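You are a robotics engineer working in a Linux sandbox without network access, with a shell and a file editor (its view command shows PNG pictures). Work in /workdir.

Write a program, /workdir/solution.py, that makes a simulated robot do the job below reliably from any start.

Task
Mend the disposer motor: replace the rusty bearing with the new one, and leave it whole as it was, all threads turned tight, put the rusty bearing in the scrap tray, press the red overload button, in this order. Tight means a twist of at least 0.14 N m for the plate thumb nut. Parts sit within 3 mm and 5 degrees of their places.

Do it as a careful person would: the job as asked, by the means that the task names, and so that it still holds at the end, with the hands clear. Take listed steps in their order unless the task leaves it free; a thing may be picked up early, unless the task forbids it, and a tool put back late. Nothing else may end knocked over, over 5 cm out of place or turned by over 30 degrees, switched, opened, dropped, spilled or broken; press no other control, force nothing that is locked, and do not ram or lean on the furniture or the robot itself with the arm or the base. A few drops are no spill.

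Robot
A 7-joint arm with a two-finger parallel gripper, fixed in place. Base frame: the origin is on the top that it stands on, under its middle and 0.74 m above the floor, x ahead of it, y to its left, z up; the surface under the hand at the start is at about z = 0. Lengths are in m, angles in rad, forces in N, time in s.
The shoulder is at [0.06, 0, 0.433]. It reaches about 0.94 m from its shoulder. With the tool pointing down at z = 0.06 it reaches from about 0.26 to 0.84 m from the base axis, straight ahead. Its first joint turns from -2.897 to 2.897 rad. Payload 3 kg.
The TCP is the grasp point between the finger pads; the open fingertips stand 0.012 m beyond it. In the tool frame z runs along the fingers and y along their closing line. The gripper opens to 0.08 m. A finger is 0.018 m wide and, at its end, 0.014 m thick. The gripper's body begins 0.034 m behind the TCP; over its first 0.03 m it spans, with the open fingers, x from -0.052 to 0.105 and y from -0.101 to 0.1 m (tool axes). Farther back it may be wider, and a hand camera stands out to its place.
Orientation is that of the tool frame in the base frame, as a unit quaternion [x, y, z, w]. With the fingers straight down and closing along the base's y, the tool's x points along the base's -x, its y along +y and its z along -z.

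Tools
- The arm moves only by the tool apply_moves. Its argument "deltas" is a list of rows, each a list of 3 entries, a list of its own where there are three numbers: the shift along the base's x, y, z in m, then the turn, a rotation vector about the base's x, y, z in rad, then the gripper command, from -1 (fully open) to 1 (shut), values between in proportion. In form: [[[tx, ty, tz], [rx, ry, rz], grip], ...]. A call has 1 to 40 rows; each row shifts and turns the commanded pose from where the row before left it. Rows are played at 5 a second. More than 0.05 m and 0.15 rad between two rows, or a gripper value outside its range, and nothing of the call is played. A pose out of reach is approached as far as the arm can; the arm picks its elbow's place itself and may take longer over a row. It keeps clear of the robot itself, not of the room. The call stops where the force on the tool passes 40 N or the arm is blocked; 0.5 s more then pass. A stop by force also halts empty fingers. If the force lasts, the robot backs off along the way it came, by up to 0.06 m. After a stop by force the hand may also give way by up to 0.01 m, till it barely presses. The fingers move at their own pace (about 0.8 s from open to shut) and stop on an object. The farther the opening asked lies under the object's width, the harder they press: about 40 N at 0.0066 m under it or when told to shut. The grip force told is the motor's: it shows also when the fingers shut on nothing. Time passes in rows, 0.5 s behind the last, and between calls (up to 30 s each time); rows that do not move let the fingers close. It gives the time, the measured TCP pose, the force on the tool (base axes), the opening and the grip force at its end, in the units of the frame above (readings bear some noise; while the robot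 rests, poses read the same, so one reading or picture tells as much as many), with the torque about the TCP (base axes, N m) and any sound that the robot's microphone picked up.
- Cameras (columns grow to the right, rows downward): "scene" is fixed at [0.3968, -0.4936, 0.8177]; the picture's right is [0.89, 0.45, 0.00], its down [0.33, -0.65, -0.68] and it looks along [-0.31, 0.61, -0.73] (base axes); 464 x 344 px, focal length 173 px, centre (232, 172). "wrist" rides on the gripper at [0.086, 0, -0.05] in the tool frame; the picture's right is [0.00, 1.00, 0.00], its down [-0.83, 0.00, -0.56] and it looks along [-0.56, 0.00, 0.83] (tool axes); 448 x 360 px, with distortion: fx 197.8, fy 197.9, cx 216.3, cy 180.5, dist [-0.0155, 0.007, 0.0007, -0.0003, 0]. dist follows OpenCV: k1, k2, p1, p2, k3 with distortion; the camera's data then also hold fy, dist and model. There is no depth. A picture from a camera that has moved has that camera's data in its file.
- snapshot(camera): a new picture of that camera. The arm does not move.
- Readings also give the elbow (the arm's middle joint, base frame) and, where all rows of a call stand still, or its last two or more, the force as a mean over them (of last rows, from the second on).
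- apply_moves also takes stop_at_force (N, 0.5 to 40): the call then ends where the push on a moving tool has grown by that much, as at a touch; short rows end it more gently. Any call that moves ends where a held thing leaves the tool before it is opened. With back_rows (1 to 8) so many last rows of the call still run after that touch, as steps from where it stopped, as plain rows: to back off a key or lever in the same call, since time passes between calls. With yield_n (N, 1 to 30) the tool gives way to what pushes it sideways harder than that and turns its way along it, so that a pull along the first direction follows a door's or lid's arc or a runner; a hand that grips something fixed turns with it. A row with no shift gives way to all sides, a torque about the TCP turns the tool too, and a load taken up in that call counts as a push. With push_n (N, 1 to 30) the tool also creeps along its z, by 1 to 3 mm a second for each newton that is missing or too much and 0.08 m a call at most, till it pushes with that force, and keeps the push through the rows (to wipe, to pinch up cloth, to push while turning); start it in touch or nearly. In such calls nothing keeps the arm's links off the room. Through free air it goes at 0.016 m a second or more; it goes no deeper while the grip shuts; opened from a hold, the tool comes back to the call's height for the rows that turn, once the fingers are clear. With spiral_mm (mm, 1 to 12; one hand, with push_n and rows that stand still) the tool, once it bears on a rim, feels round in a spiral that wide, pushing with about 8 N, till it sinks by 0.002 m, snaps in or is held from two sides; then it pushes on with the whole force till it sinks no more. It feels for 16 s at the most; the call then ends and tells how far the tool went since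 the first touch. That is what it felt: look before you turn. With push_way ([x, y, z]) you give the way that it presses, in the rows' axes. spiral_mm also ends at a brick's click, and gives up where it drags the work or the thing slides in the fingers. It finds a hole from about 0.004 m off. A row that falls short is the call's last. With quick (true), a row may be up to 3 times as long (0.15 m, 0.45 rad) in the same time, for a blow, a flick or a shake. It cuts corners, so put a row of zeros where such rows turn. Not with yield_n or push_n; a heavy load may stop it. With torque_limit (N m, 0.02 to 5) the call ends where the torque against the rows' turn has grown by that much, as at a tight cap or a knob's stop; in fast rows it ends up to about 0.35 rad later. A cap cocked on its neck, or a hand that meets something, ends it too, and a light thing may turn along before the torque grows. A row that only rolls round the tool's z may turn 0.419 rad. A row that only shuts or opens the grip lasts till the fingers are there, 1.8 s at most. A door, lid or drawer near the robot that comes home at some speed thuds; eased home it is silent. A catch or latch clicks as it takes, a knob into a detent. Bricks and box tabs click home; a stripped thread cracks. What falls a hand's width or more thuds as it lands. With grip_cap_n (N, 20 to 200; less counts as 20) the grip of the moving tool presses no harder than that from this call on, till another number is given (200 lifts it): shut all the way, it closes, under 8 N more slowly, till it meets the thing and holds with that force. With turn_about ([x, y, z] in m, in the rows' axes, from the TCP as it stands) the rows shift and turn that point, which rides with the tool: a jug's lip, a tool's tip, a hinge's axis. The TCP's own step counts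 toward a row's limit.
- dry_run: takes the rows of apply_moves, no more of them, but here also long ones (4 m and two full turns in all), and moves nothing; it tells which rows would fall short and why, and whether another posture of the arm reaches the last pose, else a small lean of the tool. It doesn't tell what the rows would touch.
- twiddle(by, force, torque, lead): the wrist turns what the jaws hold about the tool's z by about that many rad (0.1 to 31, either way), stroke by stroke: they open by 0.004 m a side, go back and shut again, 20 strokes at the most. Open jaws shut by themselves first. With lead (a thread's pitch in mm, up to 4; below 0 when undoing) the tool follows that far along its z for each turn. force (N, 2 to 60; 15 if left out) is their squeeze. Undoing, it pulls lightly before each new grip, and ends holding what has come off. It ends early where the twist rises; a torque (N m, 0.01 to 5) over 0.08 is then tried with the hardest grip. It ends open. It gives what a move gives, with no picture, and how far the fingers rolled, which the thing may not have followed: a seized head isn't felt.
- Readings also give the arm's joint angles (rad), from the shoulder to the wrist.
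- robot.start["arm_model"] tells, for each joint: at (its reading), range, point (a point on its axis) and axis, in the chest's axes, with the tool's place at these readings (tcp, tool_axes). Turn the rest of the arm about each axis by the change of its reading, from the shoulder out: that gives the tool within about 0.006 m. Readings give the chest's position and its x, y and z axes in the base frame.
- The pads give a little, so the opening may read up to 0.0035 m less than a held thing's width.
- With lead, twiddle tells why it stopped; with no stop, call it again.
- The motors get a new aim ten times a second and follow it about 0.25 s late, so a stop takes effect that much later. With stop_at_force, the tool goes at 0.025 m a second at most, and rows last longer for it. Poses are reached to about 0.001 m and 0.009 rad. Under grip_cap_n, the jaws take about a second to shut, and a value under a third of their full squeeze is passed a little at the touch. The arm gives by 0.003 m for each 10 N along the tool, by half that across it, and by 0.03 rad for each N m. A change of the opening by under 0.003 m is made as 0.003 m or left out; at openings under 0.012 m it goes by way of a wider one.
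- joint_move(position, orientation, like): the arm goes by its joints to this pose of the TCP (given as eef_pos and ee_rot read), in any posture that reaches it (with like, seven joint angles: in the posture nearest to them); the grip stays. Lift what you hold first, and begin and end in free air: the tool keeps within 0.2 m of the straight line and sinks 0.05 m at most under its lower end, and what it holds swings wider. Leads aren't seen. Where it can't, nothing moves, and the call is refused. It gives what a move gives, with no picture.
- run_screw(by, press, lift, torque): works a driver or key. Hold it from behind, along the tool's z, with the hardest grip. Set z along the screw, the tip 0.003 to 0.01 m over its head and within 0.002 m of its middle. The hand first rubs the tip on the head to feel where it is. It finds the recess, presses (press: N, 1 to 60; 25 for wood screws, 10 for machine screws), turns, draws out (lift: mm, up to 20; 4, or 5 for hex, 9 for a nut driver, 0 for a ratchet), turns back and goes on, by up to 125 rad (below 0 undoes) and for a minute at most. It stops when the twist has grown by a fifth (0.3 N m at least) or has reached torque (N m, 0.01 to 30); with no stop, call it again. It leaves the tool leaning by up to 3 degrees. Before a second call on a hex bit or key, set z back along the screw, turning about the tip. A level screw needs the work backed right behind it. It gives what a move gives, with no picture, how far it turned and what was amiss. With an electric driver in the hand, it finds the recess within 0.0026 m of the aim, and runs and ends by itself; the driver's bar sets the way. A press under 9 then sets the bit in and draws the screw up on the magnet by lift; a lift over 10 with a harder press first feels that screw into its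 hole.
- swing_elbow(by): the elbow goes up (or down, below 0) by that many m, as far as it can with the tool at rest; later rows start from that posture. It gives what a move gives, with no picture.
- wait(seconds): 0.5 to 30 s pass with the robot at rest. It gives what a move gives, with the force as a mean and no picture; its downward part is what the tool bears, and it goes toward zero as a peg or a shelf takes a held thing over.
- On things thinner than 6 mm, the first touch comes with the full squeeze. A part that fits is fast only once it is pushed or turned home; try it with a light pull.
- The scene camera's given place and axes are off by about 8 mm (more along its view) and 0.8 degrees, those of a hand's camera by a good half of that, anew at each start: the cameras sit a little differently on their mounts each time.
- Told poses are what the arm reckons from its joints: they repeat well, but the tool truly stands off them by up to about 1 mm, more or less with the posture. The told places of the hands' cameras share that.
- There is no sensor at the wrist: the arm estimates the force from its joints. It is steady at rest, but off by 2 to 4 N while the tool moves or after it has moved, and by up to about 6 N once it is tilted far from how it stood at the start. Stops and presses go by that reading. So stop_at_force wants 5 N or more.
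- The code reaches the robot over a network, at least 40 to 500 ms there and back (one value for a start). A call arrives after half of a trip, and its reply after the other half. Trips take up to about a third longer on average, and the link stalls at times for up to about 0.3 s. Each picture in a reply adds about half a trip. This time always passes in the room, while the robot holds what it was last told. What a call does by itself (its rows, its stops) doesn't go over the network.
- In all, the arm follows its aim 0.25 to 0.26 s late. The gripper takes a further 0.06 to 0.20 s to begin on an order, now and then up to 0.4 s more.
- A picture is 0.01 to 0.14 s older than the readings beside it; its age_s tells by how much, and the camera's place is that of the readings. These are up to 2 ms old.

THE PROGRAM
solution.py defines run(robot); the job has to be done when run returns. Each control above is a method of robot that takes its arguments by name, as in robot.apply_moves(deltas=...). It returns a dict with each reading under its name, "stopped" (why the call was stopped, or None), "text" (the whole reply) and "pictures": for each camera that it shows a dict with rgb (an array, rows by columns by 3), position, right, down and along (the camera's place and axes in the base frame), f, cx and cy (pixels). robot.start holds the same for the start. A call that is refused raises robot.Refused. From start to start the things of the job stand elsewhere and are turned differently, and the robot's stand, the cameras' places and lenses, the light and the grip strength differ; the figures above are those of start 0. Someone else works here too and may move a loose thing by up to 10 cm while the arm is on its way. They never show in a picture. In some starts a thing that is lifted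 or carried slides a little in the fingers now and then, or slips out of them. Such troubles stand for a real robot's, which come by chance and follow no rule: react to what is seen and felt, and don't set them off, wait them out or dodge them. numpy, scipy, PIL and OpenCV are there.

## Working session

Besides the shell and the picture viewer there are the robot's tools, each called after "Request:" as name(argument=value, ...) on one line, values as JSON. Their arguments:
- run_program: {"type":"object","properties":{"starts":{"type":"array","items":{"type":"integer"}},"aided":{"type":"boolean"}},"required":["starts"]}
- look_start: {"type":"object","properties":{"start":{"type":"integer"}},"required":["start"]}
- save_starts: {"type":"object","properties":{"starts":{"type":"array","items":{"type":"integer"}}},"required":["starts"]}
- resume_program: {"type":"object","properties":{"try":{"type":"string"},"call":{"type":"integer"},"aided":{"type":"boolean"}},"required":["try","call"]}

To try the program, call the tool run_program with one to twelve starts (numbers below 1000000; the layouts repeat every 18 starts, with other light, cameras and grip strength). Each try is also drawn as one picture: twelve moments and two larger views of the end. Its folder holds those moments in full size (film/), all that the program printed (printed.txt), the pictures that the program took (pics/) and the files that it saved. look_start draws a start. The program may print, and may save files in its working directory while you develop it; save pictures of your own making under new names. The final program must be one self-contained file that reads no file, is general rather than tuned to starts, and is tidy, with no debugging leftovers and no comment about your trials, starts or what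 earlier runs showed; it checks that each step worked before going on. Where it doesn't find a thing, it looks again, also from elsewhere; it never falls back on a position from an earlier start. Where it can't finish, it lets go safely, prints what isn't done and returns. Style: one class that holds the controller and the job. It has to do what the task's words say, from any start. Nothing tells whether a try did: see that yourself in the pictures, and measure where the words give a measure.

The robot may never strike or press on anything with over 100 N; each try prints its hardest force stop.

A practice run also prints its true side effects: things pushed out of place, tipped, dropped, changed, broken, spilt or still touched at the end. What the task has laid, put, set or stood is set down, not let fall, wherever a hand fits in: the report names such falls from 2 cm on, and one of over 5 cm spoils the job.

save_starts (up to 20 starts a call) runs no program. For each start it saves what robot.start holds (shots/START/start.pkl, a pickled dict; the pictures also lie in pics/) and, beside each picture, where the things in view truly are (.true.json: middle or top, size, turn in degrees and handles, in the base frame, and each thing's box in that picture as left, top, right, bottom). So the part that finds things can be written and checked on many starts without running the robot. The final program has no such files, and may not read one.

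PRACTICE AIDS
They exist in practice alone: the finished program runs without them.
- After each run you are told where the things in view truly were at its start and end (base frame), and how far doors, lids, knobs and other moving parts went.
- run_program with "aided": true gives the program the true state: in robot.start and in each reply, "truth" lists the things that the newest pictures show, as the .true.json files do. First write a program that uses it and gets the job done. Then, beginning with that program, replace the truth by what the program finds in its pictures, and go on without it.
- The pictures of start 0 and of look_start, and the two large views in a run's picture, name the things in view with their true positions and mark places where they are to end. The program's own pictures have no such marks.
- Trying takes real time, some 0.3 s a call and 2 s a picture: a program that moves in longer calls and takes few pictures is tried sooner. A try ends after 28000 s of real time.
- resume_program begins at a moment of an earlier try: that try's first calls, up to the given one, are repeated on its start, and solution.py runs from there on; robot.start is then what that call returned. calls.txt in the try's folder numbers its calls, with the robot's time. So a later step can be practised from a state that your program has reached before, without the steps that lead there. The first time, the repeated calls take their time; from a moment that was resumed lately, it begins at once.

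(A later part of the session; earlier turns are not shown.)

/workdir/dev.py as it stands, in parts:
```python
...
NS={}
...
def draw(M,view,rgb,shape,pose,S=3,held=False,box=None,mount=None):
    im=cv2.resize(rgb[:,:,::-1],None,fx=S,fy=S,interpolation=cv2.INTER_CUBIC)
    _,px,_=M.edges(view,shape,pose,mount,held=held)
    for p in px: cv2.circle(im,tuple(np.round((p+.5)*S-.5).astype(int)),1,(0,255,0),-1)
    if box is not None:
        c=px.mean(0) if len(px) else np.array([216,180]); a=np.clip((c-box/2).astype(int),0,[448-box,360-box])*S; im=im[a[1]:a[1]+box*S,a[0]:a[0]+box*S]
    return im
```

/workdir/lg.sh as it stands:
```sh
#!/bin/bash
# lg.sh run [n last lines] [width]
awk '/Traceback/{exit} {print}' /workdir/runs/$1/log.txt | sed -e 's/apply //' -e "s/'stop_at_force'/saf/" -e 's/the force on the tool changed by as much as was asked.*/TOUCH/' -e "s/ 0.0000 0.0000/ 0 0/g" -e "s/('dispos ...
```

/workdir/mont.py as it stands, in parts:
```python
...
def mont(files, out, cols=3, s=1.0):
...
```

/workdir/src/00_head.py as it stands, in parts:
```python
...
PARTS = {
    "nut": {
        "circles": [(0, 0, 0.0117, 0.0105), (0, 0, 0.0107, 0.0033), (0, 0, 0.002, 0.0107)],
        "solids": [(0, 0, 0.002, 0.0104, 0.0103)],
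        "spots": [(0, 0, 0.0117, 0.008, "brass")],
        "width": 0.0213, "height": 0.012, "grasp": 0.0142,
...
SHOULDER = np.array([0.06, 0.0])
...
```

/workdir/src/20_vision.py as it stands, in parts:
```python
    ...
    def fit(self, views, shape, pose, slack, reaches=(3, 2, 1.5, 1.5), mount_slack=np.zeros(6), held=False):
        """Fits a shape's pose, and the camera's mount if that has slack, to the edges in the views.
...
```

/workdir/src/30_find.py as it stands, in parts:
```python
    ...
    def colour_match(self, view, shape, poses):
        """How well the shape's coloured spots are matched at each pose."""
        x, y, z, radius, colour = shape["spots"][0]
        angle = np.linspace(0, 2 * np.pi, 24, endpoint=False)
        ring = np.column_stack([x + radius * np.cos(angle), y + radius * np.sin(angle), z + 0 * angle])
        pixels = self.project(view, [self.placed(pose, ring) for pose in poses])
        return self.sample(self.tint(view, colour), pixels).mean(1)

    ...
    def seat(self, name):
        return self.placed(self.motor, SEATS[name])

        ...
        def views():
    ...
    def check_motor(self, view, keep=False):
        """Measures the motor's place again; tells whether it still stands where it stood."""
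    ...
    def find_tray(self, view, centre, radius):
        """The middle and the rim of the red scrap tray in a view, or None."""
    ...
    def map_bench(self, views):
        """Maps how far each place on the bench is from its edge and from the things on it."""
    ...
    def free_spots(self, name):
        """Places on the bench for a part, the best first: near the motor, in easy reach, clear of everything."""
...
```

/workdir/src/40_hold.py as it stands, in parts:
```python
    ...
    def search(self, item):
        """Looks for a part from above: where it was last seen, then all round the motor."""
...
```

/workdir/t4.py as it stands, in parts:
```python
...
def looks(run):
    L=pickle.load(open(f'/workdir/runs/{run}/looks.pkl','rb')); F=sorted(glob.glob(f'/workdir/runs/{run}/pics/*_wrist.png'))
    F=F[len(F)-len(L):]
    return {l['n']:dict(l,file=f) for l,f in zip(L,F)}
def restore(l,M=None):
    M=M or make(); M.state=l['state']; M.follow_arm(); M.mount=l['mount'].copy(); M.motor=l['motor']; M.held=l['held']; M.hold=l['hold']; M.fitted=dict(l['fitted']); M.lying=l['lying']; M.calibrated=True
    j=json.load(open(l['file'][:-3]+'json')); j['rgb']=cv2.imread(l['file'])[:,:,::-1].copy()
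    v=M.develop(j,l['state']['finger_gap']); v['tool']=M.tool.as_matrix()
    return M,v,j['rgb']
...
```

```bash
cd /workdir && ./lg.sh 018_start0 10000 330 | sed -n '362,392p;455,480p' | sed -e 's/j=\[[^]]*\]//'
```

```text
   fit (view282) d= [0.2, 1.0, 0.1, 0.0, -0.5, -0.3] 0.58
   < check_hold True [-0.7  0.2 14.2] [ 0.001 -0.006]
  #283 t=494 n=12  p=[0.7143 0.1174 0.2158] f=[-1.3,1.8,-1.6] tz=-0.35 gap=0.025 
 #284 t=496 n=11  p=[0.4822 0.1826 0.2159] f=[0.1,1.5,-1.2] tz=-0.22 gap=0.025 
 #285 snap (mot, [0.483, 0.181, 0.083], -43.0) ('new bearing', [0.483, 0.182, 0.132], -93.0) ('bronze collar', [0.482, 0.181, 0.209], -42.0) (pl, [0.636, 0.029, 0.01], -128.0)   ('scrap tray', [0.708, 0.22, 0.011], 19.0) ('e bearing tray', [0.244, 0.137, 0.006], -11.0)
 fit (view285) d= [0.0, -0.5, -0.2, -0.1, 0.0, 0.0] 0.79
 fit (view285) d= [-0.3, -0.9, 0.0, 0.0, 0.6, -0.1] 0.69
 < check_hold True [ 0.1  0.3 14.2] [ 0.002 -0.006]
 #286 t=498 n=3  p=[0.4830 0.1816 0.1886] f=[0.5,1.4,1.2] tz=-0.16 gap=0.025 
 #287 snap (mot, [0.483, 0.181, 0.083], -43.0) ('new bearing', [0.483, 0.182, 0.132], -93.0) ('bronze collar', [0.483, 0.181, 0.182], -42.0) (pl, [0.636, 0.029, 0.01], -128.0)   ('scrap tray', [0.708, 0.22, 0.011], 19.0) ('e bearing tray', [0.244, 0.137, 0.006], -11.0)
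 fit (view287) d= [-0.1, -0.0, 0.0, -0.5, 0.0, 0.0] 0.82
 fit (view287) d= [0.2, 0.5, 0.1, 0.0, 0.1, 0.1] 0.58
 < check_hold True [-0.3  0.2 14.1] [ 0.002 -0.006]
 #288 t=499 n=2  p=[0.4818 0.1814 0.1856] f=[0.3,1.5,0.5] tz=-0.10 gap=0.025 
 #289 t=500 n=2  p=[0.4835 0.1807 0.1854] f=[0.0,1.3,0.1] tz=-0.14 gap=0.025 
 #290 t=501 n=2  p=[0.4835 0.1808 0.1855] f=[0.0,1.5,0.3] tz=-0.15 gap=0.025 
 #291 t=502 n=2  p=[0.4827 0.1817 0.1852] f=[0.2,0.5,0.2] tz=-0.17 gap=0.025 
 > thread_on collar
  #292 t=505 n=15 {saf: 10} p=[0.4833 0.1822 0.1500] f=[-2.0,1.1,1.1] tz=-0.17 gap=0.025  stopped in row 15: TOUCH
 < thread_on -0.001131
 #293 t=507 n=3  p=[0.4832 0.1822 0.1500] f=[-1.4,0.3,0.3] tz=-0.17 gap=0.04 
 #294 t=508 n=3  p=[0.4833 0.1819 0.2151] f=[-0.3,0.9,-1.3] tz=-0.20 gap=0.04 
 > seated collar collar
  #295 t=509 n=2  p=[0.4839 0.1811 0.2149] f=[-0.5,1.4,-1.1] tz=-0.19 gap=0.04 
  #296 snap (mot, [0.483, 0.181, 0.083], -43.0) ('new bearing', [0.483, 0.182, 0.132], -93.0) ('bronze collar', [0.483, 0.181, 0.143], -42.0) (pl, [0.636, 0.029, 0.01], -128.0)   ('scrap tray', [0.708, 0.22, 0.011], 19.0) ('e bearing tray', [0.244, 0.137, 0.006], -11.0)
  fit (view296) d= [0.1, 0.1, -0.2, 0.0, 0.0, 0.0] 0.78
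  fit (view296) d= [0.1, -0.1, -0.7, 0.0, 0.0, 0.0] 0.39
 < seated False
 !! put_on RuntimeError('the collar is not seen on its seat')
> put_on collar collar
 > take_off collar
 #341 t=570 n=14  p=[0.4826 0.1803 0.2152] f=[-0.7,0.7,0.8] tz=-0.11 gap=0.0244 
 #342 snap (mot, [0.483, 0.181, 0.083], -43.0) ('new bearing', [0.483, 0.182, 0.132], -93.0) ('bronze collar', [0.483, 0.18, 0.208], -30.0) (pl, [0.636, 0.029, 0.01], -128.0)   ('scrap tray', [0.708, 0.22, 0.011], 19.0) ('e bearing tray', [0.244, 0.137, 0.006], -11.0)
 fit (view342) d= [0.0, -0.0, -0.4, -0.9, 0.0, 0.0] 0.80
 fit (view342) d= [0.0, -0.7, 0.0, 0.0, 0.9, -0.1] 0.71
 < check_hold True [-0.6 -0.  13.9] [ 0.005 -0.003]
 #343 t=571 n=3  p=[0.4826 0.1802 0.1882] f=[-0.5,0.7,0.1] tz=-0.06 gap=0.0244 
 #344 snap (mot, [0.483, 0.181, 0.083], -43.0) ('new bearing', [0.483, 0.182, 0.132], -93.0) ('bronze collar', [0.483, 0.18, 0.181], -30.0) (pl, [0.636, 0.029, 0.01], -128.0)   ('scrap tray', [0.708, 0.22, 0.011], 19.0) ('e bearing tray', [0.244, 0.137, 0.006], -11.0)
 fit (view344) d= [-0.2, -0.0, -0.2, 0.9, 0.0, 0.0] 0.80
 fit (view344) d= [0.0, 0.4, 0.1, 0.0, 0.8, -0.3] 0.58
 < check_hold True [-1.   0.  13.8] [ 0.006 -0.003]
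 #345 t=572 n=2  p=[0.4826 0.1802 0.1851] f=[-0.9,1.3,-0.8] tz=-0.12 gap=0.0244 
 > thread_on collar
  #346 t=576 n=15 {saf: 10} p=[0.4832 0.1812 0.1500] f=[-0.2,3.2,0.9] tz=-0.32 gap=0.0244  stopped in row 15: TOUCH
 < thread_on -0.0007816
 #347 t=577 n=3  p=[0.4832 0.1812 0.1500] f=[-0.3,3.1,0.6] tz=-0.32 gap=0.0396 
 #348 t=578 n=3  p=[0.4833 0.1812 0.2145] f=[0.7,1.2,0.1] tz=-0.42 gap=0.0396 
 > seated collar collar
  #349 t=580 n=2  p=[0.4834 0.1813 0.2143] f=[0.7,1.1,0.1] tz=-0.41 gap=0.0396 
  #350 snap (mot, [0.483, 0.181, 0.083], -43.0) ('new bearing', [0.483, 0.182, 0.132], -93.0) ('bronze collar', [0.483, 0.181, 0.143], -30.0) (pl, [0.636, 0.029, 0.01], -128.0)   ('scrap tray', [0.708, 0.22, 0.011], 19.0) ('e bearing tray', [0.244, 0.137, 0.006], -11.0)
  fit (view350) d= [0.3, 0.1, -0.4, -0.6, 0.0, 0.0] 0.82
  fit (view350) d= [0.3, -0.1, -0.7, 0.0, 0.0, 0.0] 0.34
 < seated False
 !! put_on RuntimeError('the collar is not seen on its seat')
> put_on collar collar
 > take_off collar
  #351 t=581 n=3  p=[0.4833 0.1813 0.2143] f=[0.7,1.2,0.2] tz=-0.41 gap=0.0396 
```

```bash
cd /workdir && cat t4.py mont.py dev.py | head -90; ls runs/018_start16/pics | head -8; ls runs/018_start16/pics | tail -5; ./lg.sh 018_start16 10000 330 | grep -E "snap" | sed -n '28,60p' | grep -o "#[0-9]* snap\|('bronze collar[^)]*)" | paste -sd' ' | fold -w 250
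```

```text
from dev import *
import json,sys
def looks(run):
    L=pickle.load(open(f'/workdir/runs/{run}/looks.pkl','rb')); F=sorted(glob.glob(f'/workdir/runs/{run}/pics/*_wrist.png'))
    F=F[len(F)-len(L):]
    return {l['n']:dict(l,file=f) for l,f in zip(L,F)}
def restore(l,M=None):
    M=M or make(); M.state=l['state']; M.follow_arm(); M.mount=l['mount'].copy(); M.motor=l['motor']; M.held=l['held']; M.hold=l['hold']; M.fitted=dict(l['fitted']); M.lying=l['lying']; M.calibrated=True
    j=json.load(open(l['file'][:-3]+'json')); j['rgb']=cv2.imread(l['file'])[:,:,::-1].copy()
    v=M.develop(j,l['state']['finger_gap']); v['tool']=M.tool.as_matrix()
    return M,v,j['rgb']
if __name__=='__main__':
  for run in ('011_start2','011_start3','011_start10','011_start17'):
    L=looks(run); ns=[n for n in L if not L[n]['mount'].any()]
    M,v,_=restore(L[ns[0]]); M.calibrated=False; sh=M.motor_shape()
    p=M.sightings(v,sh,M.motor,.15)[0][1]; o=[]
    for n in ns[3:8]:
        M,v,_=restore(L[n]); M.calibrated=False; M.mount[2]+=p[2]
        s=M.sightings(v,sh,M.motor,.13,count=2); o.append((round(s[0][0],2),round(s[0][1][2]*1000,1),round(s[0][1][3],3)) if s else None)
    print(run,p.round(4),o)
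import sys, cv2, numpy as np
def mont(files, out, cols=3, s=1.0):
    ims=[cv2.imread(f) if isinstance(f,str) else f for f in files]
    ims=[cv2.resize(i,None,fx=s,fy=s,interpolation=cv2.INTER_CUBIC) for i in ims]
    h=max(i.shape[0] for i in ims); w=max(i.shape[1] for i in ims)
    rows=(len(ims)+cols-1)//cols
    M=np.zeros((rows*h,cols*w,3),np.uint8)
    for k,i in enumerate(ims):
        M[(k//cols)*h:(k//cols)*h+i.shape[0],(k%cols)*w:(k%cols)*w+i.shape[1]]=i
    cv2.imwrite(out,M)
if __name__=='__main__':
    mont(sys.argv[4:],sys.argv[1],int(sys.argv[2]),float(sys.argv[3]))
import numpy as np, cv2, pickle, glob, time
from scipy.spatial.transform import Rotation
from mont import mont
np.set_printoptions(suppress=True,linewidth=200)
def source(): return ''.join(open(f).read() for f in sorted(glob.glob('/workdir/src/*.py')))
NS={}
exec(compile(source(),'sol','exec'),NS)
globals().update({k:v for k,v in NS.items() if k.isupper()})
class Fake:
    def __init__(s,st): s.start=st
def make(st=None):
    return NS['MotorMender'](Fake(st or pickle.load(open('/workdir/shots/0/start.pkl','rb'))))
def draw(M,view,rgb,shape,pose,S=3,held=False,box=None,mount=None):
    im=cv2.resize(rgb[:,:,::-1],None,fx=S,fy=S,interpolation=cv2.INTER_CUBIC)
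    _,px,_=M.edges(view,shape,pose,mount,held=held)
    for p in px: cv2.circle(im,tuple(np.round((p+.5)*S-.5).astype(int)),1,(0,255,0),-1)
    if box is not None:
        c=px.mean(0) if len(px) else np.array([216,180]); a=np.clip((c-box/2).astype(int),0,[448-box,360-box])*S; im=im[a[1]:a[1]+box*S,a[0]:a[0]+box*S]
    return im
000_scene.json
000_scene.png
000_wrist.json
000_wrist.png
003_wrist.json
003_wrist.png
007_wrist.json
007_wrist.png
400_wrist.png
402_wrist.json
402_wrist.png
404_wrist.json
404_wrist.png
#268 snap ('bronze collar', [0.188, 0.37, 0.118], 140.0) #275 snap ('bronze collar', [0.188, 0.37, 0.118], 140.0) #282 snap #285 snap ('bronze collar', [0.188, 0.37, 0.118], 140.0) #287 snap ('bronze collar', [0.188, 0.37, 0.118], 140.0) #289 snap ('
bronze collar', [0.188, 0.37, 0.118], 140.0) #291 snap ('bronze collar', [0.188, 0.37, 0.118], 140.0) #293 snap ('bronze collar', [0.188, 0.37, 0.118], 140.0) #298 snap #301 snap ('bronze collar', [0.188, 0.37, 0.118], 140.0) #303 snap ('bronze colla
r', [0.188, 0.37, 0.118], 140.0) #305 snap ('bronze collar', [0.188, 0.37, 0.118], 140.0) #307 snap ('bronze collar', [0.188, 0.37, 0.118], 140.0) #309 snap ('bronze collar', [0.188, 0.37, 0.118], 140.0) #314 snap #317 snap ('bronze collar', [0.188, 
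0.37, 0.118], 140.0) #319 snap ('bronze collar', [0.188, 0.37, 0.118], 140.0) #321 snap ('bronze collar', [0.188, 0.37, 0.118], 140.0) #323 snap ('bronze collar', [0.188, 0.37, 0.118], 140.0) #325 snap ('bronze collar', [0.188, 0.37, 0.118], 140.0) #
330 snap #333 snap ('bronze collar', [0.188, 0.37, 0.118], 140.0) #335 snap ('bronze collar', [0.188, 0.37, 0.118], 140.0) #337 snap ('bronze collar', [0.188, 0.37, 0.118], 140.0) #339 snap ('bronze collar', [0.188, 0.37, 0.118], 140.0) #341 snap ('b
ronze collar', [0.188, 0.37, 0.118], 140.0) #346 snap #349 snap ('bronze collar', [0.188, 0.37, 0.118], 140.0) #351 snap ('bronze collar', [0.188, 0.37, 0.118], 140.0) #353 snap ('bronze collar', [0.188, 0.37, 0.118], 140.0) #355 snap ('bronze collar
', [0.188, 0.37, 0.118], 140.0) #357 snap ('bronze collar', [0.188, 0.37, 0.118], 140.0)
```

```bash
cd /workdir && python3 -c "
from t4 import *
L=looks('018_start16')
mont([L[n]['file'] for n in (216,225,268,287)],'/tmp/a.png',2,1.8)
"
```

```text
(no output)
```

View /tmp/a.png

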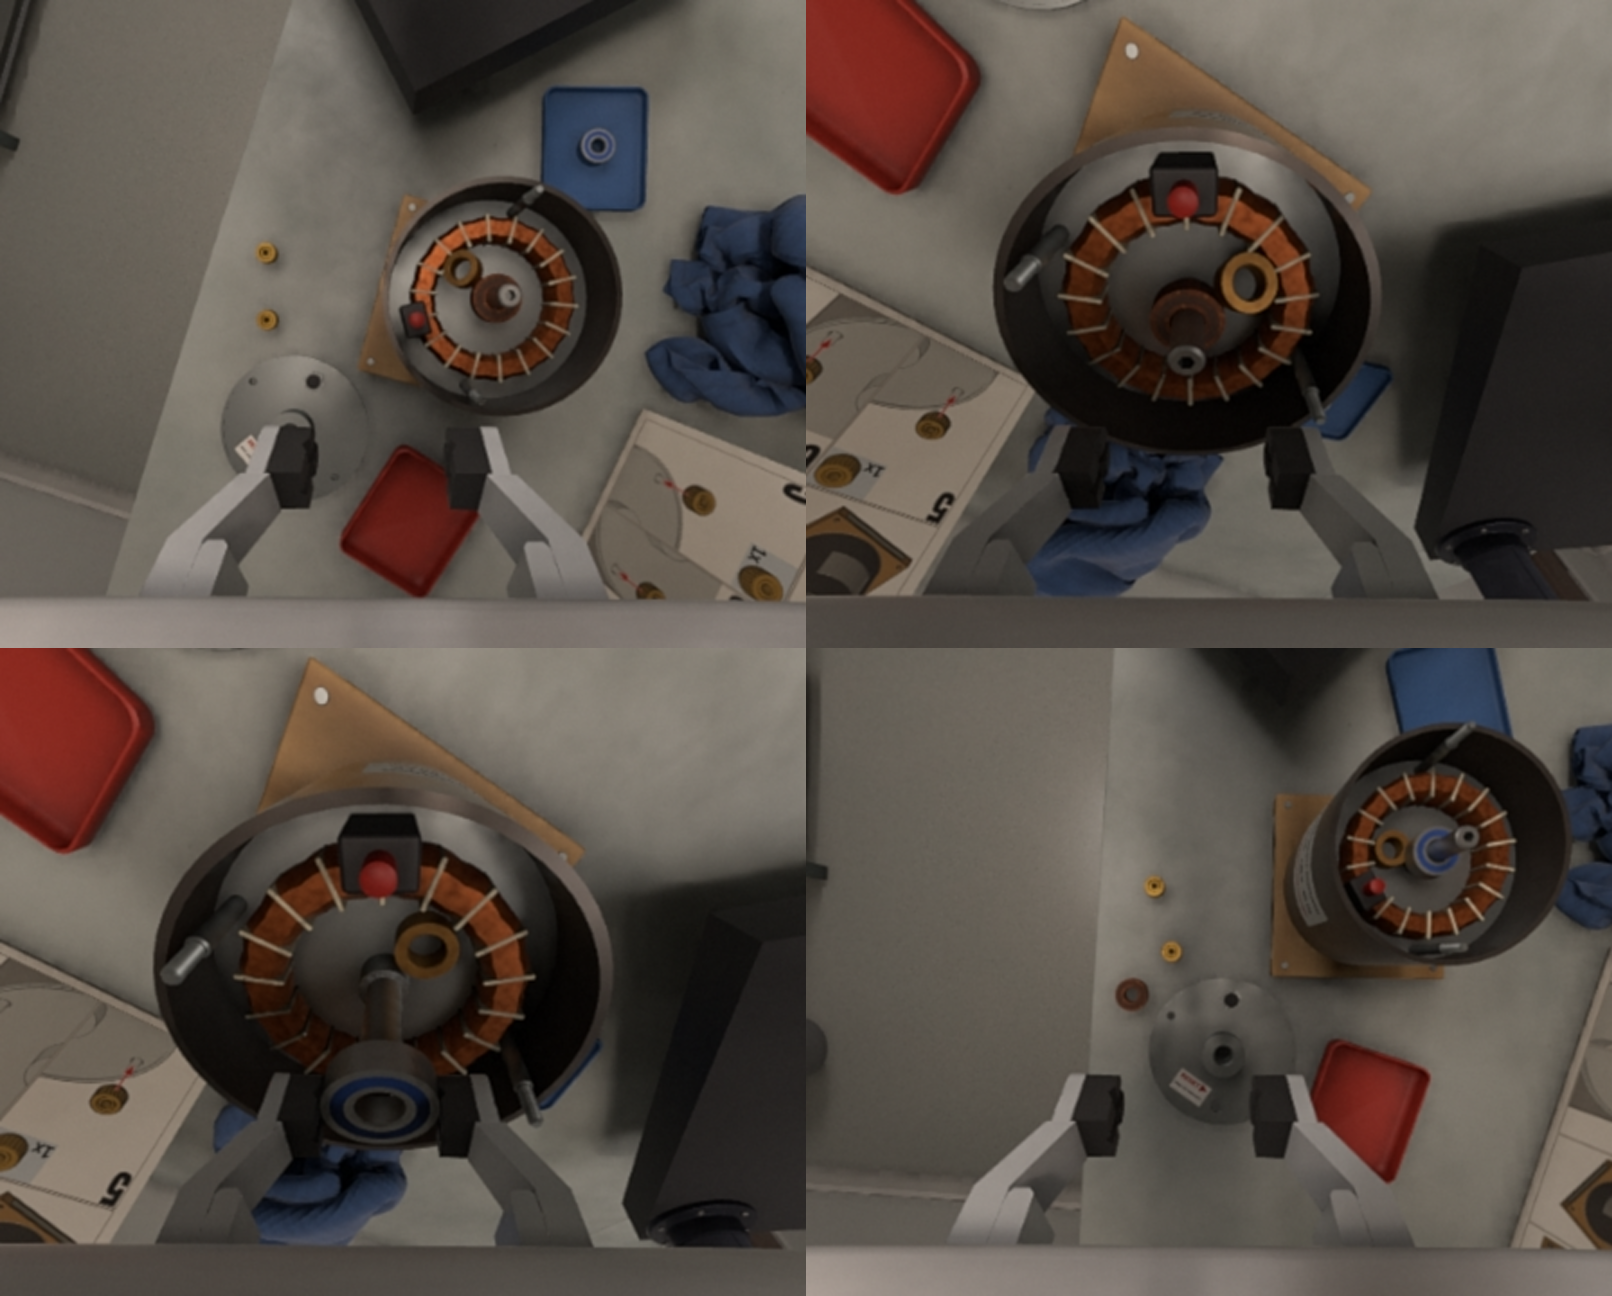

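```bash
cd /workdir && ./lg.sh 018_start6 10000 200 | sed -n '296,400p' | grep -v ' dry ' | sed -e 's/snap.*new bearing/snap nb/; s/(pl.*//; s/f=\[.*gap/gap/' | cut -c1-150 | head -100
```

```text
  #243 t=455 n=13  p=[0.0405 0.3142 0.2152] gap=0.049 j=[1.3,0.1,0.3,2.6,0.0,1.0,0.1]
  #244 t=457 n=7  p=[0.0449 0.2457 0.0857] gap=0.049 j=[1.4,0.4,0.2,2.7,-0.1,0.5,0.1]
  < go_down [0.0452 0.2464 0.0207 1.5000 0.5500]
  #245 snap nb', [0.044, 0.246, 0.01], 24.0) 
  sightings view245 ((0.3558,[0.0454 0.2455 0.0042 0 0 0.0000]))
  > close_on {name:new bearing,pose:[0.0454 0.2455 0.0042 0 0 0.0000],blocked:()} view245 1.5 0.55
   fit (view245) d= [-0.0, 0.1, 0.0, 0.0, 0.0, 0.0] 0.46
   #246 t=458 n=2  p=[0.0448 0.2464 0.0456] gap=0.049 j=[1.4,0.6,0.1,2.7,-0.1,0.4,0.2]
   #247 snap nb', [0.044, 0.246, 0.01], 24.0) 
   fit (view245,view247) d= [-0.0, -0.0, 0.1, 0.0, 0.0, 0.0] 0.25
  #248 t=461 n=9  p=[0.0405 0.3145 0.2153] gap=0.049 j=[1.3,0.1,0.3,2.6,0.0,1.0,0.1]
  #249 t=462 n=3  p=[0.0405 0.3143 0.2153] gap=0.049 j=[1.3,0.1,0.3,2.6,0.0,1.0,0.1]
  #251 t=464 n=2  p=[0.0405 0.3143 0.2153] gap=0.049 j=[1.3,0.1,0.3,2.6,0.0,1.0,0.1]
  #252 t=466 n=7  p=[0.0450 0.2461 0.0856] gap=0.049 j=[1.3,0.4,0.2,2.7,-0.1,0.5,0.2]
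  < go_down [0.0455 0.2462 0.0209 1.5000 0.5500]
  #253 snap nb', [0.044, 0.246, 0.01], 24.0) 
  sightings view253 ((0.3569,[0.0453 0.2452 0.0043 0 0 0.0000]))
  > close_on {name:new bearing,pose:[0.0453 0.2452 0.0043 0 0 0.0000],blocked:()} view253 1.5 0.55
   fit (view253) d= [-0.0, 0.1, 0.1, 0.0, 0.0, 0.0] 0.45
   #254 t=467 n=3  p=[0.0452 0.2453 0.0456] gap=0.049 j=[1.4,0.6,0.2,2.7,-0.1,0.4,0.2]
   #255 snap nb', [0.044, 0.246, 0.01], 24.0) 
   fit (view253,view255) d= [-0.0, -0.1, 0.2, 0.0, 0.0, 0.0] 0.25
  #256 t=470 n=10  p=[0.0411 0.3146 0.2151] gap=0.049 j=[1.2,0.1,0.4,2.6,0.0,1.0,0.1]
  #257 t=471 n=3  p=[0.0411 0.3144 0.2152] gap=0.049 j=[1.2,0.1,0.4,2.6,0.0,1.0,0.1]
  #259 t=473 n=2  p=[0.0411 0.3144 0.2151] gap=0.049 j=[1.2,0.1,0.4,2.6,0.0,1.0,0.1]
  #260 t=476 n=7  p=[0.0450 0.2474 0.0863] gap=0.049 j=[1.3,0.4,0.2,2.7,-0.1,0.6,0.2]
  < go_down [0.0453 0.2459 0.0210 1.5000 0.5500]
  #261 snap nb', [0.044, 0.246, 0.01], 24.0) 
  sightings view261 ((0.4685,[0.0454 0.2452 0.0040 0 0 0.0000]))
  > close_on {name:new bearing,pose:[0.0454 0.2452 0.0040 0 0 0.0000],blocked:()} view261 1.5 0.55
   fit (view261) d= [-0.0, 0.0, -0.0, 0.0, 0.0, 0.0] 0.51
   #262 t=477 n=3  p=[0.0452 0.2462 0.0456] gap=0.049 j=[1.4,0.6,0.2,2.7,-0.2,0.5,0.2]
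   #263 snap nb', [0.044, 0.246, 0.01], 24.0) 
   fit (view261,view263) d= [0.0, 0.0, -0.1, 0.0, 0.0, 0.0] 0.29
  #264 t=481 n=10  p=[0.0406 0.3145 0.2150] gap=0.049 j=[1.2,0.1,0.4,2.6,0.0,1.0,0.1]
  #265 t=482 n=3  p=[0.0406 0.3146 0.2151] gap=0.049 j=[1.2,0.1,0.4,2.6,0.0,1.0,0.1]
  #267 t=483 n=2  p=[0.0406 0.3146 0.2151] gap=0.049 j=[1.2,0.1,0.4,2.6,0.0,1.0,0.1]
  #268 t=485 n=7  p=[0.0447 0.2449 0.0857] gap=0.049 j=[1.3,0.4,0.2,2.7,-0.1,0.6,0.2]
  < go_down [0.0454 0.2458 0.0208 1.5000 0.5500]
  #269 snap nb', [0.044, 0.246, 0.01], 24.0) 
  sightings view269 ((0.339,[0.0450 0.2454 0.0042 0 0 0.0000]))
  > close_on {name:new bearing,pose:[0.0450 0.2454 0.0042 0 0 0.0000],blocked:()} view269 1.5 0.55
   fit (view269) d= [-0.0, 0.0, 0.1, 0.0, 0.0, 0.0] 0.45
   #270 t=487 n=2  p=[0.0451 0.2457 0.0462] gap=0.049 j=[1.3,0.6,0.2,2.7,-0.2,0.5,0.2]
   #271 snap nb', [0.044, 0.246, 0.01], 24.0) 
   fit (view269,view271) d= [-0.0, 0.0, 0.0, 0.0, 0.0, 0.0] 0.25
  #272 t=490 n=9  p=[0.0408 0.3142 0.2153] gap=0.049 j=[1.2,0.1,0.4,2.6,0.0,1.0,0.1]
  #273 t=491 n=3  p=[0.0408 0.3141 0.2153] gap=0.049 j=[1.2,0.1,0.4,2.6,0.0,1.0,0.1]
  #275 t=492 n=2  p=[0.0408 0.3142 0.2153] gap=0.049 j=[1.2,0.1,0.4,2.6,0.0,1.0,0.1]
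  #276 t=494 n=7  p=[0.0447 0.2453 0.0862] gap=0.049 j=[1.3,0.4,0.3,2.7,-0.1,0.6,0.2]
  < go_down [0.0451 0.2461 0.0209 1.5000 0.5500]
  #277 snap nb', [0.044, 0.246, 0.01], 24.0) 
  sightings view277 ((0.3687,[0.0454 0.2449 0.0050 0 0 0.0000]))
  > close_on {name:new bearing,pose:[0.0454 0.2449 0.0050 0 0 0.0000],blocked:()} view277 1.5 0.55
   fit (view277) d= [0.0, 0.4, 0.2, 0.0, 0.0, 0.0] 0.48
   #278 t=496 n=2  p=[0.0454 0.2458 0.0462] gap=0.049 j=[1.3,0.6,0.2,2.7,-0.2,0.5,0.2]
   #279 snap nb', [0.044, 0.246, 0.01], 24.0) 
   fit (view277,view279) d= [-0.0, -0.2, 0.5, 0.0, 0.0, 0.0] 0.26
  #280 t=498 n=9  p=[0.0408 0.3144 0.2155] gap=0.049 j=[1.2,0.1,0.4,2.6,0.0,1.0,0.1]
  !! pick RuntimeError('the new bearing could not be taken up')
 !! put_on RuntimeError('the new bearing could not be taken up')
> put_on bearing new bearing
 > pick new bearing
  #281 t=500 n=3  p=[0.0408 0.3143 0.2155] gap=0.049 j=[1.2,0.1,0.4,2.6,0.0,1.0,0.1]
  #283 t=501 n=2  p=[0.0408 0.3143 0.2155] gap=0.049 j=[1.2,0.1,0.4,2.6,0.0,1.0,0.1]
  #284 t=503 n=7  p=[0.0452 0.2449 0.0869] gap=0.049 j=[1.3,0.4,0.3,2.7,-0.2,0.6,0.2]
  < go_down [0.0455 0.2456 0.0217 1.5000 0.5500]
  #285 snap nb', [0.044, 0.246, 0.01], 24.0) 
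  sightings view285 ((0.3607,[0.0453 0.2454 0.0037 0 0 0.0000]))
  > close_on {name:new bearing,pose:[0.0453 0.2454 0.0037 0 0 0.0000],blocked:()} view285 1.5 0.55
   fit (view285) d= [-0.0, -0.0, -0.2, 0.0, 0.0, 0.0] 0.47
   #286 t=504 n=3  p=[0.0455 0.2457 0.0453] gap=0.049 j=[1.3,0.6,0.2,2.7,-0.2,0.5,0.2]
   #287 snap nb', [0.044, 0.246, 0.01], 24.0) 
   fit (view285,view287) d= [0.0, 0.1, -0.2, 0.0, 0.0, 0.0] 0.26
  #288 t=507 n=10  p=[0.0410 0.3146 0.2153] gap=0.049 j=[1.1,0.1,0.4,2.6,0.0,1.0,0.1]
  #289 t=509 n=3  p=[0.0410 0.3144 0.2152] gap=0.049 j=[1.1,0.1,0.4,2.6,0.0,1.0,0.1]
  #296 t=511 n=3  p=[0.0405 0.3140 0.2150] gap=0.049 j=[1.2,0.2,0.4,2.5,-0.1,1.2,0.1]
  #297 t=513 n=7  p=[0.0451 0.2464 0.0855] gap=0.049 j=[1.2,0.5,0.3,2.6,-0.2,0.8,0.2]
  < go_down [0.0453 0.2468 0.0205 1.6000 0.7000]
  #298 snap nb', [0.044, 0.246, 0.01], 24.0) 
  sightings view298 ((0.8911,[0.0453 0.2451 0.0042 0 0 0.0000]))
  > close_on {name:new bearing,pose:[0.0453 0.2451 0.0042 0 0 0.0000],blocked:()} view298 1.6 0.7
   fit (view298) d= [0.0, 0.0, 0.1, 0.0, 0.0, 0.0] 0.89
   #299 t=514 n=2  p=[0.0450 0.2464 0.0462] gap=0.049 j=[1.3,0.6,0.3,2.6,-0.3,0.7,0.2]
   #300 snap nb', [0.044, 0.246, 0.01], 24.0) 
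   fit (view298,view300) d= [0.0, -0.2, 0.8, 0.0, 0.0, 0.0] 0.77
   #301 t=516 n=2  p=[0.0452 0.2463 0.0421] gap=0.049 j=[1.3,0.6,0.2,2.6,-0.3,0.7,0.2]
   #302 t=518 n=8 {saf: 8} p=[0.0443 0.2464 0.0213] gap=0.049 j=[1.3,0.7,0.2,2.5,-0.3,0.6,0.3]
   #303 t=519 n=2  p=[0.0454 0.2467 0.0215] gap=0.049 j=[1.3,0.7,0.2,2.5,-0.3,0.6,0.2]
   #304 t=520 n=2  p=[0.0456 0.2457 0.0214] gap=0.049 j=[1.3,0.7,0.2,2.5,-0.3,0.6,0.3]
   #305 t=521 n=2  p=[0.0456 0.2457 0.0213] gap=0.049 j=[1.3,0.7,0.2,2.5,-0.3,0.6,0.3]
   #306 t=523 n=4  p=[0.0452 0.2457 0.0223] gap=0.0334 j=[1.3,0.7,0.2,2.5,-0.3,0.6,0.3]
   #307 snap nb', [0.045, 0.246, 0.01], 23.0) 
```

```bash
cd /workdir && ./lg.sh 018_start10 10000 200 | sed -n '236,250p' | cut -c1-170; cat > t6.py <<'EOF'
from t4 import *
def bench(run):
    L=looks(run); ns=sorted(L); cal=[n for n in ns if L[n]['lying']][0]
    M,_,_=restore(L[cal]); views=[]
    for n in ns[:3]:
        _,v,_=restore(L[n]); views.append(v)
    M.tray=None
    for v in views: M.tray=M.find_tray(v,M.motor,.5) or M.tray
    M.lying=[i for i in L[cal]['lying'] if i['name']=='new bearing']
    M.map_bench(views); return M,L
def show(M,spots=()):
    B=M.bench; n=int(np.sqrt(len(B['room'])))
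    im=np.stack([np.clip(B['room']/.1,0,1),np.clip(B['elbow room']/.11,0,1)**6*.6,(B['inside']<0)*1.],-1).reshape(n,n,3)
    im=cv2.resize((im*255).astype(np.uint8),None,fx=4,fy=4,interpolation=cv2.INTER_NEAREST)
    P=lambda p:tuple(((np.array(p[:2])-B['points'][0])/.002).astype(int).tolist())
    cv2.circle(im,P(M.motor),40,(255,255,255),1); cv2.circle(im,P(SHOULDER),150,(255,255,255),1)
    for i in M.lying: cv2.circle(im,P(i['pose']),40 if i['name']=='plate' else 7,(0,255,255),1)
    for s in spots: cv2.circle(im,P(s),3,(0,0,0),-1)
    return im[::-1]
if __name__=='__main__':
    M,L=bench('018_start10'); l=L[max(L)]; M.lying=l['lying']; M.fitted=l['fitted']; M.held=l['held']; M.hold=l['hold']
    s=M.free_spots('collar'); print(s,[(i['name'],i['pose'][:2]) for i in M.lying])
    mont([show(M,s)]+[L[n]['file'] for n in sorted(L)[:3]],'/tmp/a.png',2,1)
EOF
python3 t6.py
```

```text
 #198 snap (mot, [0.399, 0.15, 0.083], -6.0) ('new bearing', [0.204, 0.156, 0.01], -4.0) ('bronze collar', [0.399, 0.15, 0.143], -6.0) (pl, [0.382, -0.041, 0.01], 46.0) (
 fit (view198) d= [-0.0, 0.1, -0.3, -2.7, 0.0, 0.0] 0.86
 #199 t=396 n=2  p=[0.3985 0.1494 0.1881] f=[0.4,2.7,1.8] tz=-0.05 gap=0.0396 j=[0.6,0.1,-0.1,2.8,0.0,0.3,-1.6]
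 #200 t=397 n=2  p=[0.3995 0.1501 0.1880] f=[0.1,3.2,1.3] tz=-0.04 gap=0.0396 j=[0.6,0.1,-0.1,2.8,0.0,0.3,-1.6]
 #201 t=398 n=2  p=[0.3997 0.1503 0.1882] f=[0.5,3.3,1.4] tz=0.04 gap=0.0396 j=[0.6,0.1,-0.1,2.8,0.0,0.3,-1.6]
 #202 t=400 n=2  p=[0.3989 0.1493 0.1880] f=[0.5,3.2,1.7] tz=0.02 gap=0.0396 j=[0.6,0.1,-0.1,2.8,0.0,0.3,-1.6]
 #203 t=403 n=14 {saf: 8} p=[0.3997 0.1495 0.1513] f=[0.0,0.6,0.9] tz=0.20 gap=0.0396 j=[0.5,0.2,-0.1,2.8,0.1,0.1,-1.6]
 #204 t=405 n=4  p=[0.3993 0.1493 0.1512] f=[0.4,1.1,0.7] tz=0.25 gap=0.0249 j=[0.5,0.2,-0.1,2.8,0.1,0.1,-1.6]
 #205 t=408 n=9 {saf: 20} p=[0.3989 0.1490 0.1901] f=[-0.8,-0.4,-0.3] tz=-0.09 gap=0.0249 j=[0.5,0.1,-0.1,2.8,0.0,0.3,-1.6]
 #206 t=409 n=2  p=[0.3994 0.1492 0.2156] f=[0.1,1.3,1.2] tz=-0.10 gap=0.0249 j=[0.5,-0.0,-0.1,2.8,-0.0,0.4,-1.6]
 > set_down
  !! go_down RuntimeError('the hand finds no way down to the place')
  !! set_down RuntimeError('the hand finds no way down to the place')
 !! take_off RuntimeError('the hand finds no way down to the place')
> take_off collar
[] [('new bearing', array([0.20269794, 0.15609973])), ('nut', array([0.23914276, 0.26101525])), ('nut', array([0.72703719, 0.26927824])), ('plate', array([ 0.3831777 , -0.04158654]))]
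```

View /tmp/a.png

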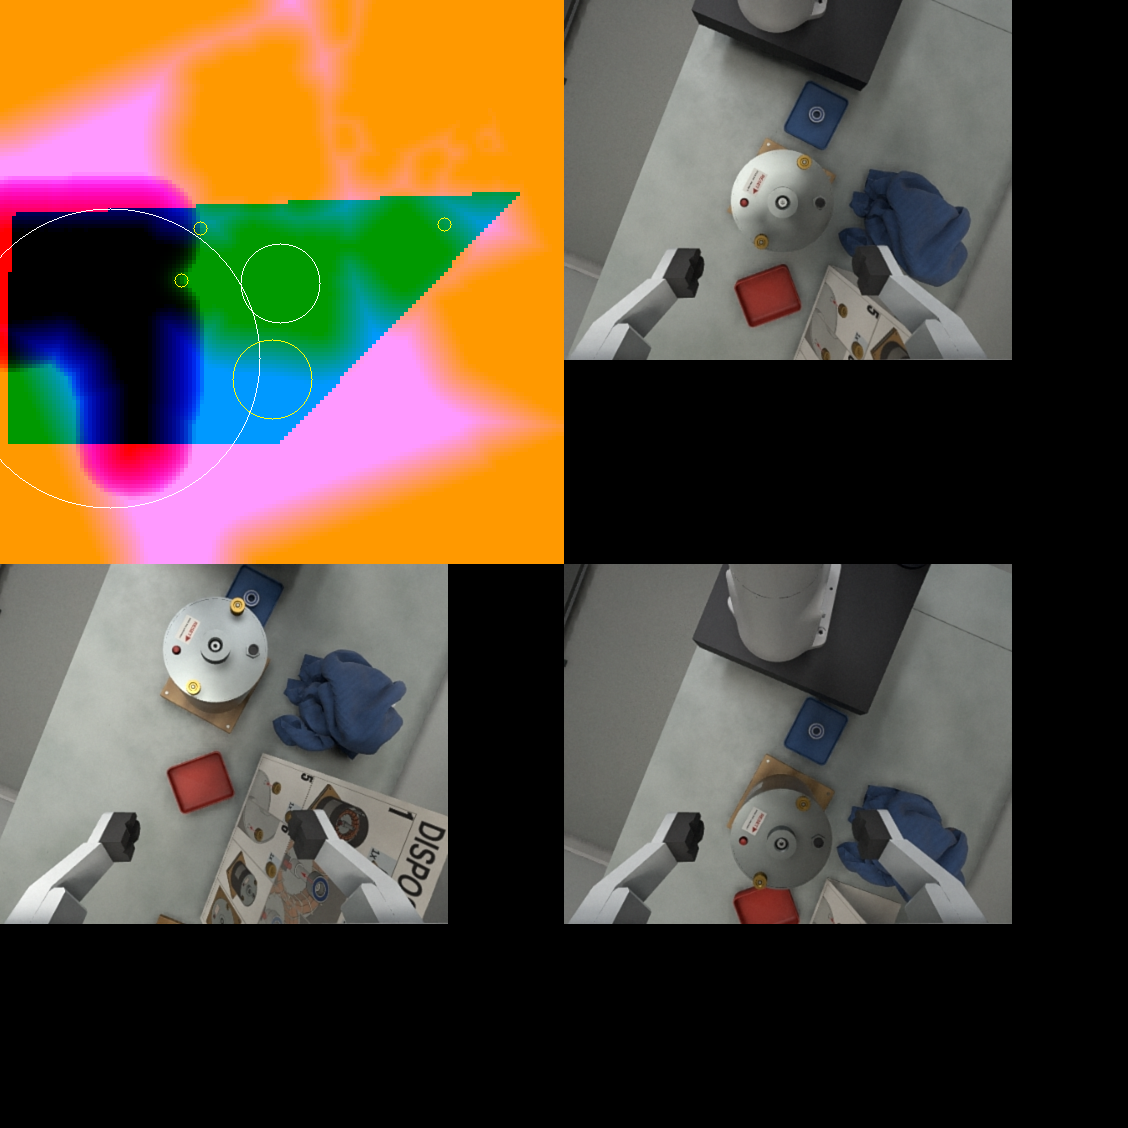

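```bash
cd /workdir && python3 -c "
from t4 import *
ims=[]
L=looks('018_start6')
for n in (245,247,298):
    M,v,rgb=restore(L[n]); p=np.r_[0.0453,0.2451,0.0042,0,0,0]
    ims.append(draw(M,v,rgb,PARTS['new bearing'],p,4,box=120))
L=looks('018_start0')
for n in (296,350,203):
    if n not in L: continue
    M,v,rgb=restore(L[n]); M.check_motor(v); p=np.r_[M.seat('collar'),0,0,0]
    ims.append(draw(M,v,rgb,PARTS['collar'],p,6,box=80))
mont(ims,'/tmp/a.png',3,1)
"
```

```text
(no output)
```

View /tmp/a.png

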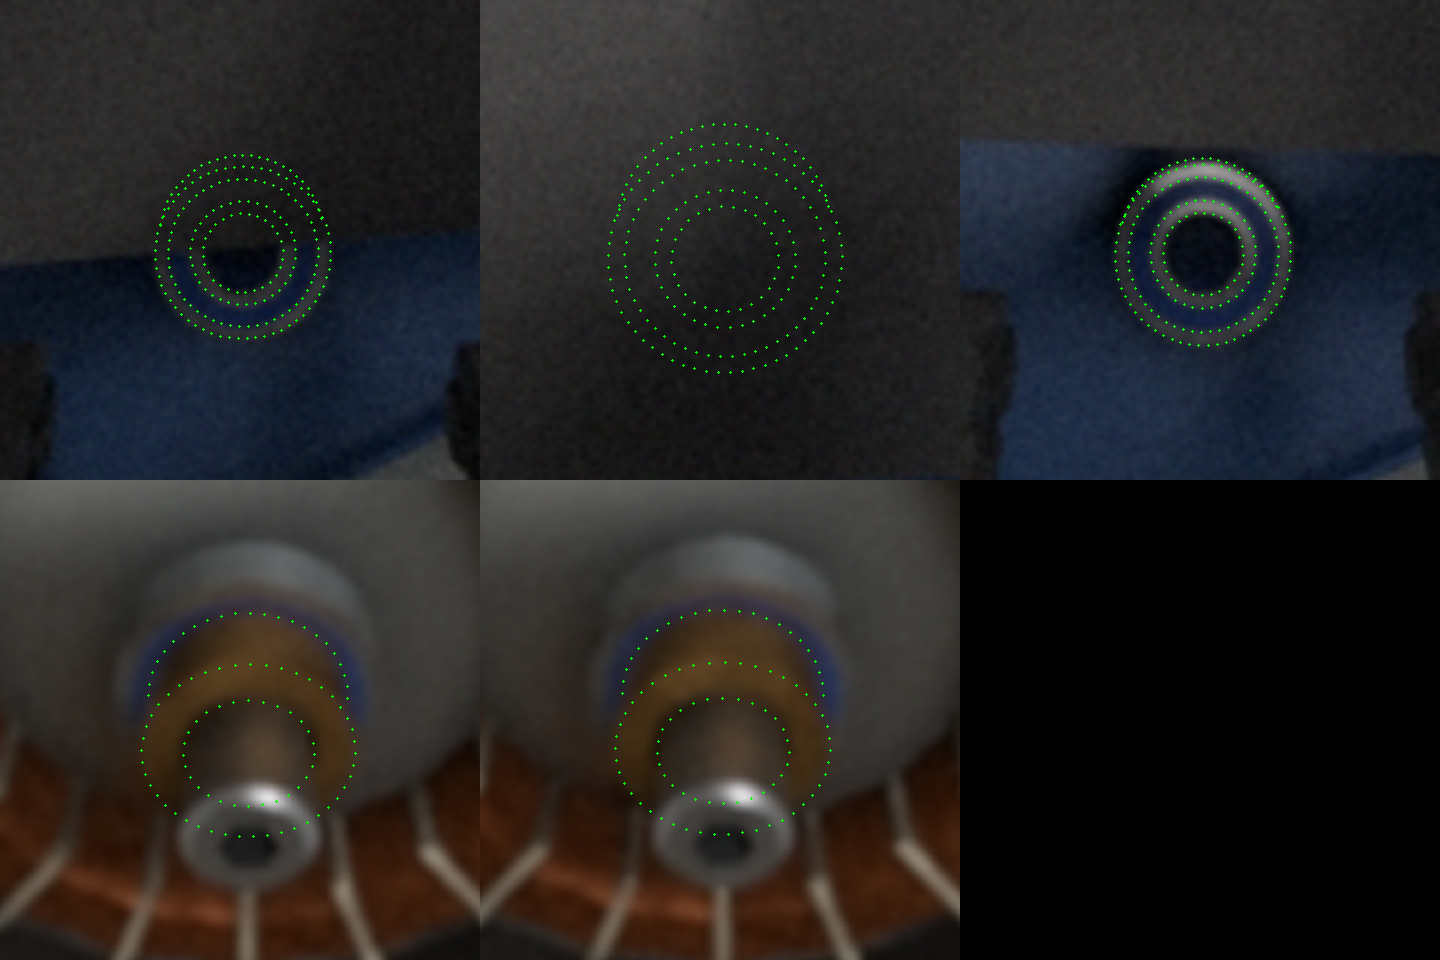

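```bash
cd /workdir && cat > t7.py <<'EOF'
from t4 import *
import re
for s in (0,2,4,5,6,11,12,13,14):
    run=f'018_start{s}'; L=looks(run); txt=open(f'runs/{run}/log.txt').read().split('\n'); out=[]
    for i,l in enumerate(txt):
        m=re.match(r' *> seated (near stud|far stud|\w+) (.*)',l)
        if m:
            n=[int(re.search(r'#(\d+)',x).group(1)) for x in txt[i:i+4] if 'snap' in x][0]
            M,v,_=restore(L[n]); M.check_motor(v); seat,name=m.groups()
            pose=np.r_[M.seat(seat),M.motor[3],0,0]; o=[]
            for dz in (0,-.005):
                p=pose+(0,0,dz,0,0,0)
                f,_,sh=M.fit([v],PARTS[name],p,[.0005,.0005,.002,.03*(seat=='plate'),0,0])
                o.append('%.2f/%.1f/%.2f'%(sh,np.linalg.norm((f-p)[:3])*1e3,M.colour_match(v,PARTS[name],[f])[0]))
            out.append(seat[:4]+' '+' '.join(o))
    print(s,' | '.join(out))
EOF
python3 t7.py
python3 - <<'EOF'
import sys; sys.path.insert(0,'/workdir')
from t6 import *
import types
C=NS['MotorMender']
def be(slopes,on_bench):
    best=[]
    for angle in np.radians(np.arange(0,360,.5)):
        normal=np.array([np.cos(angle),np.sin(angle)]); least=(on_bench@normal).max()+.1
        bins=np.round((slopes[:,:2]@normal-least)/.004).astype(int)+6; kept=(bins>=0)&(bins<130)
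        total=np.bincount(bins[kept],np.tanh(slopes[kept,2:]@normal/.8),130)
        score=np.abs(total[4:-4]-(total[:-8]+total[8:])/2)
        best.append((score.max(),normal,least+(score.argmax()-2)*.004,score.argmax()))
    e=[]
    for sc,n,o,k in sorted(best,key=lambda l:-l[0]):
        if sc>30 and all(n@x[1]<.7 for x in e): e.append((sc,n,o,k))
    print([(round(sc),round(np.degrees(np.arctan2(n[1],n[0]))),round(o,3),int(k)) for sc,n,o,k in e]); return []
C.bench_edges=staticmethod(be)
for s in (0,2,4,5,6,10,11,12,13,14,16):
    print(s,end=' '); bench(f'018_start{s}')
EOF
```

```text
0 bear 0.61/0.5/0.80 0.24/0.8/0.74 | coll 0.39/0.7/0.73 0.35/0.4/0.76 | coll 0.34/0.8/0.72 0.32/0.3/0.76 | coll 0.43/1.0/0.72 0.28/0.8/0.76 | plat 0.71/0.2/0.97 0.20/1.7/0.41 | near 0.67/0.4/1.00 0.19/0.8/1.00 | far  0.72/0.8/0.99 0.28/2.2/0.96
2 bear 0.61/0.6/0.79 0.27/0.4/0.65 | coll 0.52/0.5/0.76 0.50/3.7/0.76 | plat 0.66/0.1/0.97 0.21/1.9/0.22 | near 0.66/0.3/1.00 0.22/1.5/1.00 | far  0.70/0.9/1.00 0.23/1.8/0.97
4 bear 0.70/0.3/0.79 0.27/0.4/0.68 | coll 0.62/0.4/0.76 0.33/1.3/0.78 | plat 0.70/0.1/1.00 0.30/2.1/0.77 | near 0.73/0.5/1.00 0.16/0.4/1.00 | far  0.75/0.6/1.00 0.21/0.4/1.00
5 bear 0.74/0.4/0.79 0.28/0.1/0.67 | coll 0.68/0.5/0.74 0.62/3.5/0.75 | plat 0.73/0.1/1.00 0.24/1.4/0.97 | near 0.80/0.4/1.00 0.20/0.6/1.00 | far  0.84/0.5/1.00 0.19/0.2/1.00
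6 bear 0.55/0.3/0.79 0.23/0.6/0.70 | coll 0.43/0.6/0.75 0.36/1.0/0.77 | plat 0.70/0.1/0.98 0.23/1.5/0.65 | near 0.73/0.6/1.00 0.16/1.0/0.94 | far  0.69/0.6/1.00 0.30/1.8/0.93
11 bear 0.71/0.3/0.79 0.26/0.8/0.66 | coll 0.62/0.3/0.78 0.44/3.5/0.78 | plat 0.70/0.1/1.00 0.29/1.1/0.07 | near 0.78/0.6/1.00 0.23/1.5/0.93 | far  0.75/0.7/1.00 0.18/0.4/0.96
12 bear 0.70/0.3/0.79 0.26/0.3/0.65 | coll 0.62/0.6/0.77 0.33/1.2/0.77 | plat 0.72/0.1/1.00 0.31/2.1/1.00 | near 0.77/0.5/1.00 0.25/0.7/1.00 | far  0.85/0.3/1.00 0.21/0.6/1.00
13 bear 0.71/0.1/0.79 0.30/0.3/0.64 | coll 0.52/0.5/0.77 0.36/1.3/0.79 | plat 0.69/0.1/0.99 0.26/1.7/0.43 | near 0.72/0.3/1.00 0.20/0.6/1.00 | far  0.80/0.3/1.00 0.15/0.3/0.99
14 bear 0.74/0.4/0.79 0.26/0.0/0.59 | coll 0.61/0.7/0.75 0.50/3.4/0.75 | plat 0.69/0.3/0.98 0.23/0.8/0.99 | near 0.76/0.6/1.00 0.17/0.6/1.00 | far  0.74/0.6/1.00 0.13/1.0/0.99
0 [(365, -90, np.float64(0.12), 7), (203, 84, np.float64(0.432), 12), (98, 135, np.float64(0.196), 26), (35, -10, np.float64(0.796), 11)]
2 [(497, -45, np.float64(0.128), 9), (110, 138, np.float64(0.328), 11), (78, 45, np.float64(0.863), 4), (31, -162, np.float64(0.1), 2)]
4 [(566, -45, np.float64(0.12), 7), (198, 143, np.float64(0.3), 1), (47, 36, np.float64(0.737), 9), (40, 90, np.float64(0.668), 3), (40, -136, np.float64(0.248), 39)]
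5 [(555, -45, np.float64(0.124), 8), (244, 135, np.float64(0.343), 24), (47, 45, np.float64(0.848), 5), (33, -168, np.float64(0.128), 9)]
6 [(557, -45, np.float64(0.124), 8), (179, 144, np.float64(0.272), 11), (36, -161, np.float64(0.096), 1), (31, 20, np.float64(0.707), 10)]
10 [(382, -90, np.float64(0.176), 21), (198, 92, np.float64(0.292), 4), (81, 179, np.float64(0.148), 14), (48, -44, np.float64(0.402), 1), (34, 46, np.float64(0.776), 23)]
11 [(518, -45, np.float64(0.124), 8), (100, 119, np.float64(0.569), 36), (72, 46, np.float64(0.854), 4), (48, 176, np.float64(0.183), 15)]
12 [(382, -90, np.float64(0.172), 20), (192, 94, np.float64(0.264), 14), (49, 142, np.float64(0.216), 31), (34, 44, np.float64(0.748), 2)]
13 [(347, -90, np.float64(0.12), 7), (163, 95, np.float64(0.318), 17), (52, 7, np.float64(0.766), 2), (34, 153, np.float64(0.132), 10), (32, -138, np.float64(0.104), 3), (32, -44, np.float64(0.437), 0)]
14 [(393, -90, np.float64(0.12), 7), (222, 92, np.float64(0.335), 15), (52, 138, np.float64(0.212), 30), (47, 46, np.float64(0.781), 1), (37, -44, np.float64(0.545), 10)]
16 [(564, -45, np.float64(0.128), 9), (244, 128, np.float64(0.423), 19), (80, 43, np.float64(0.731), 3)]
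```

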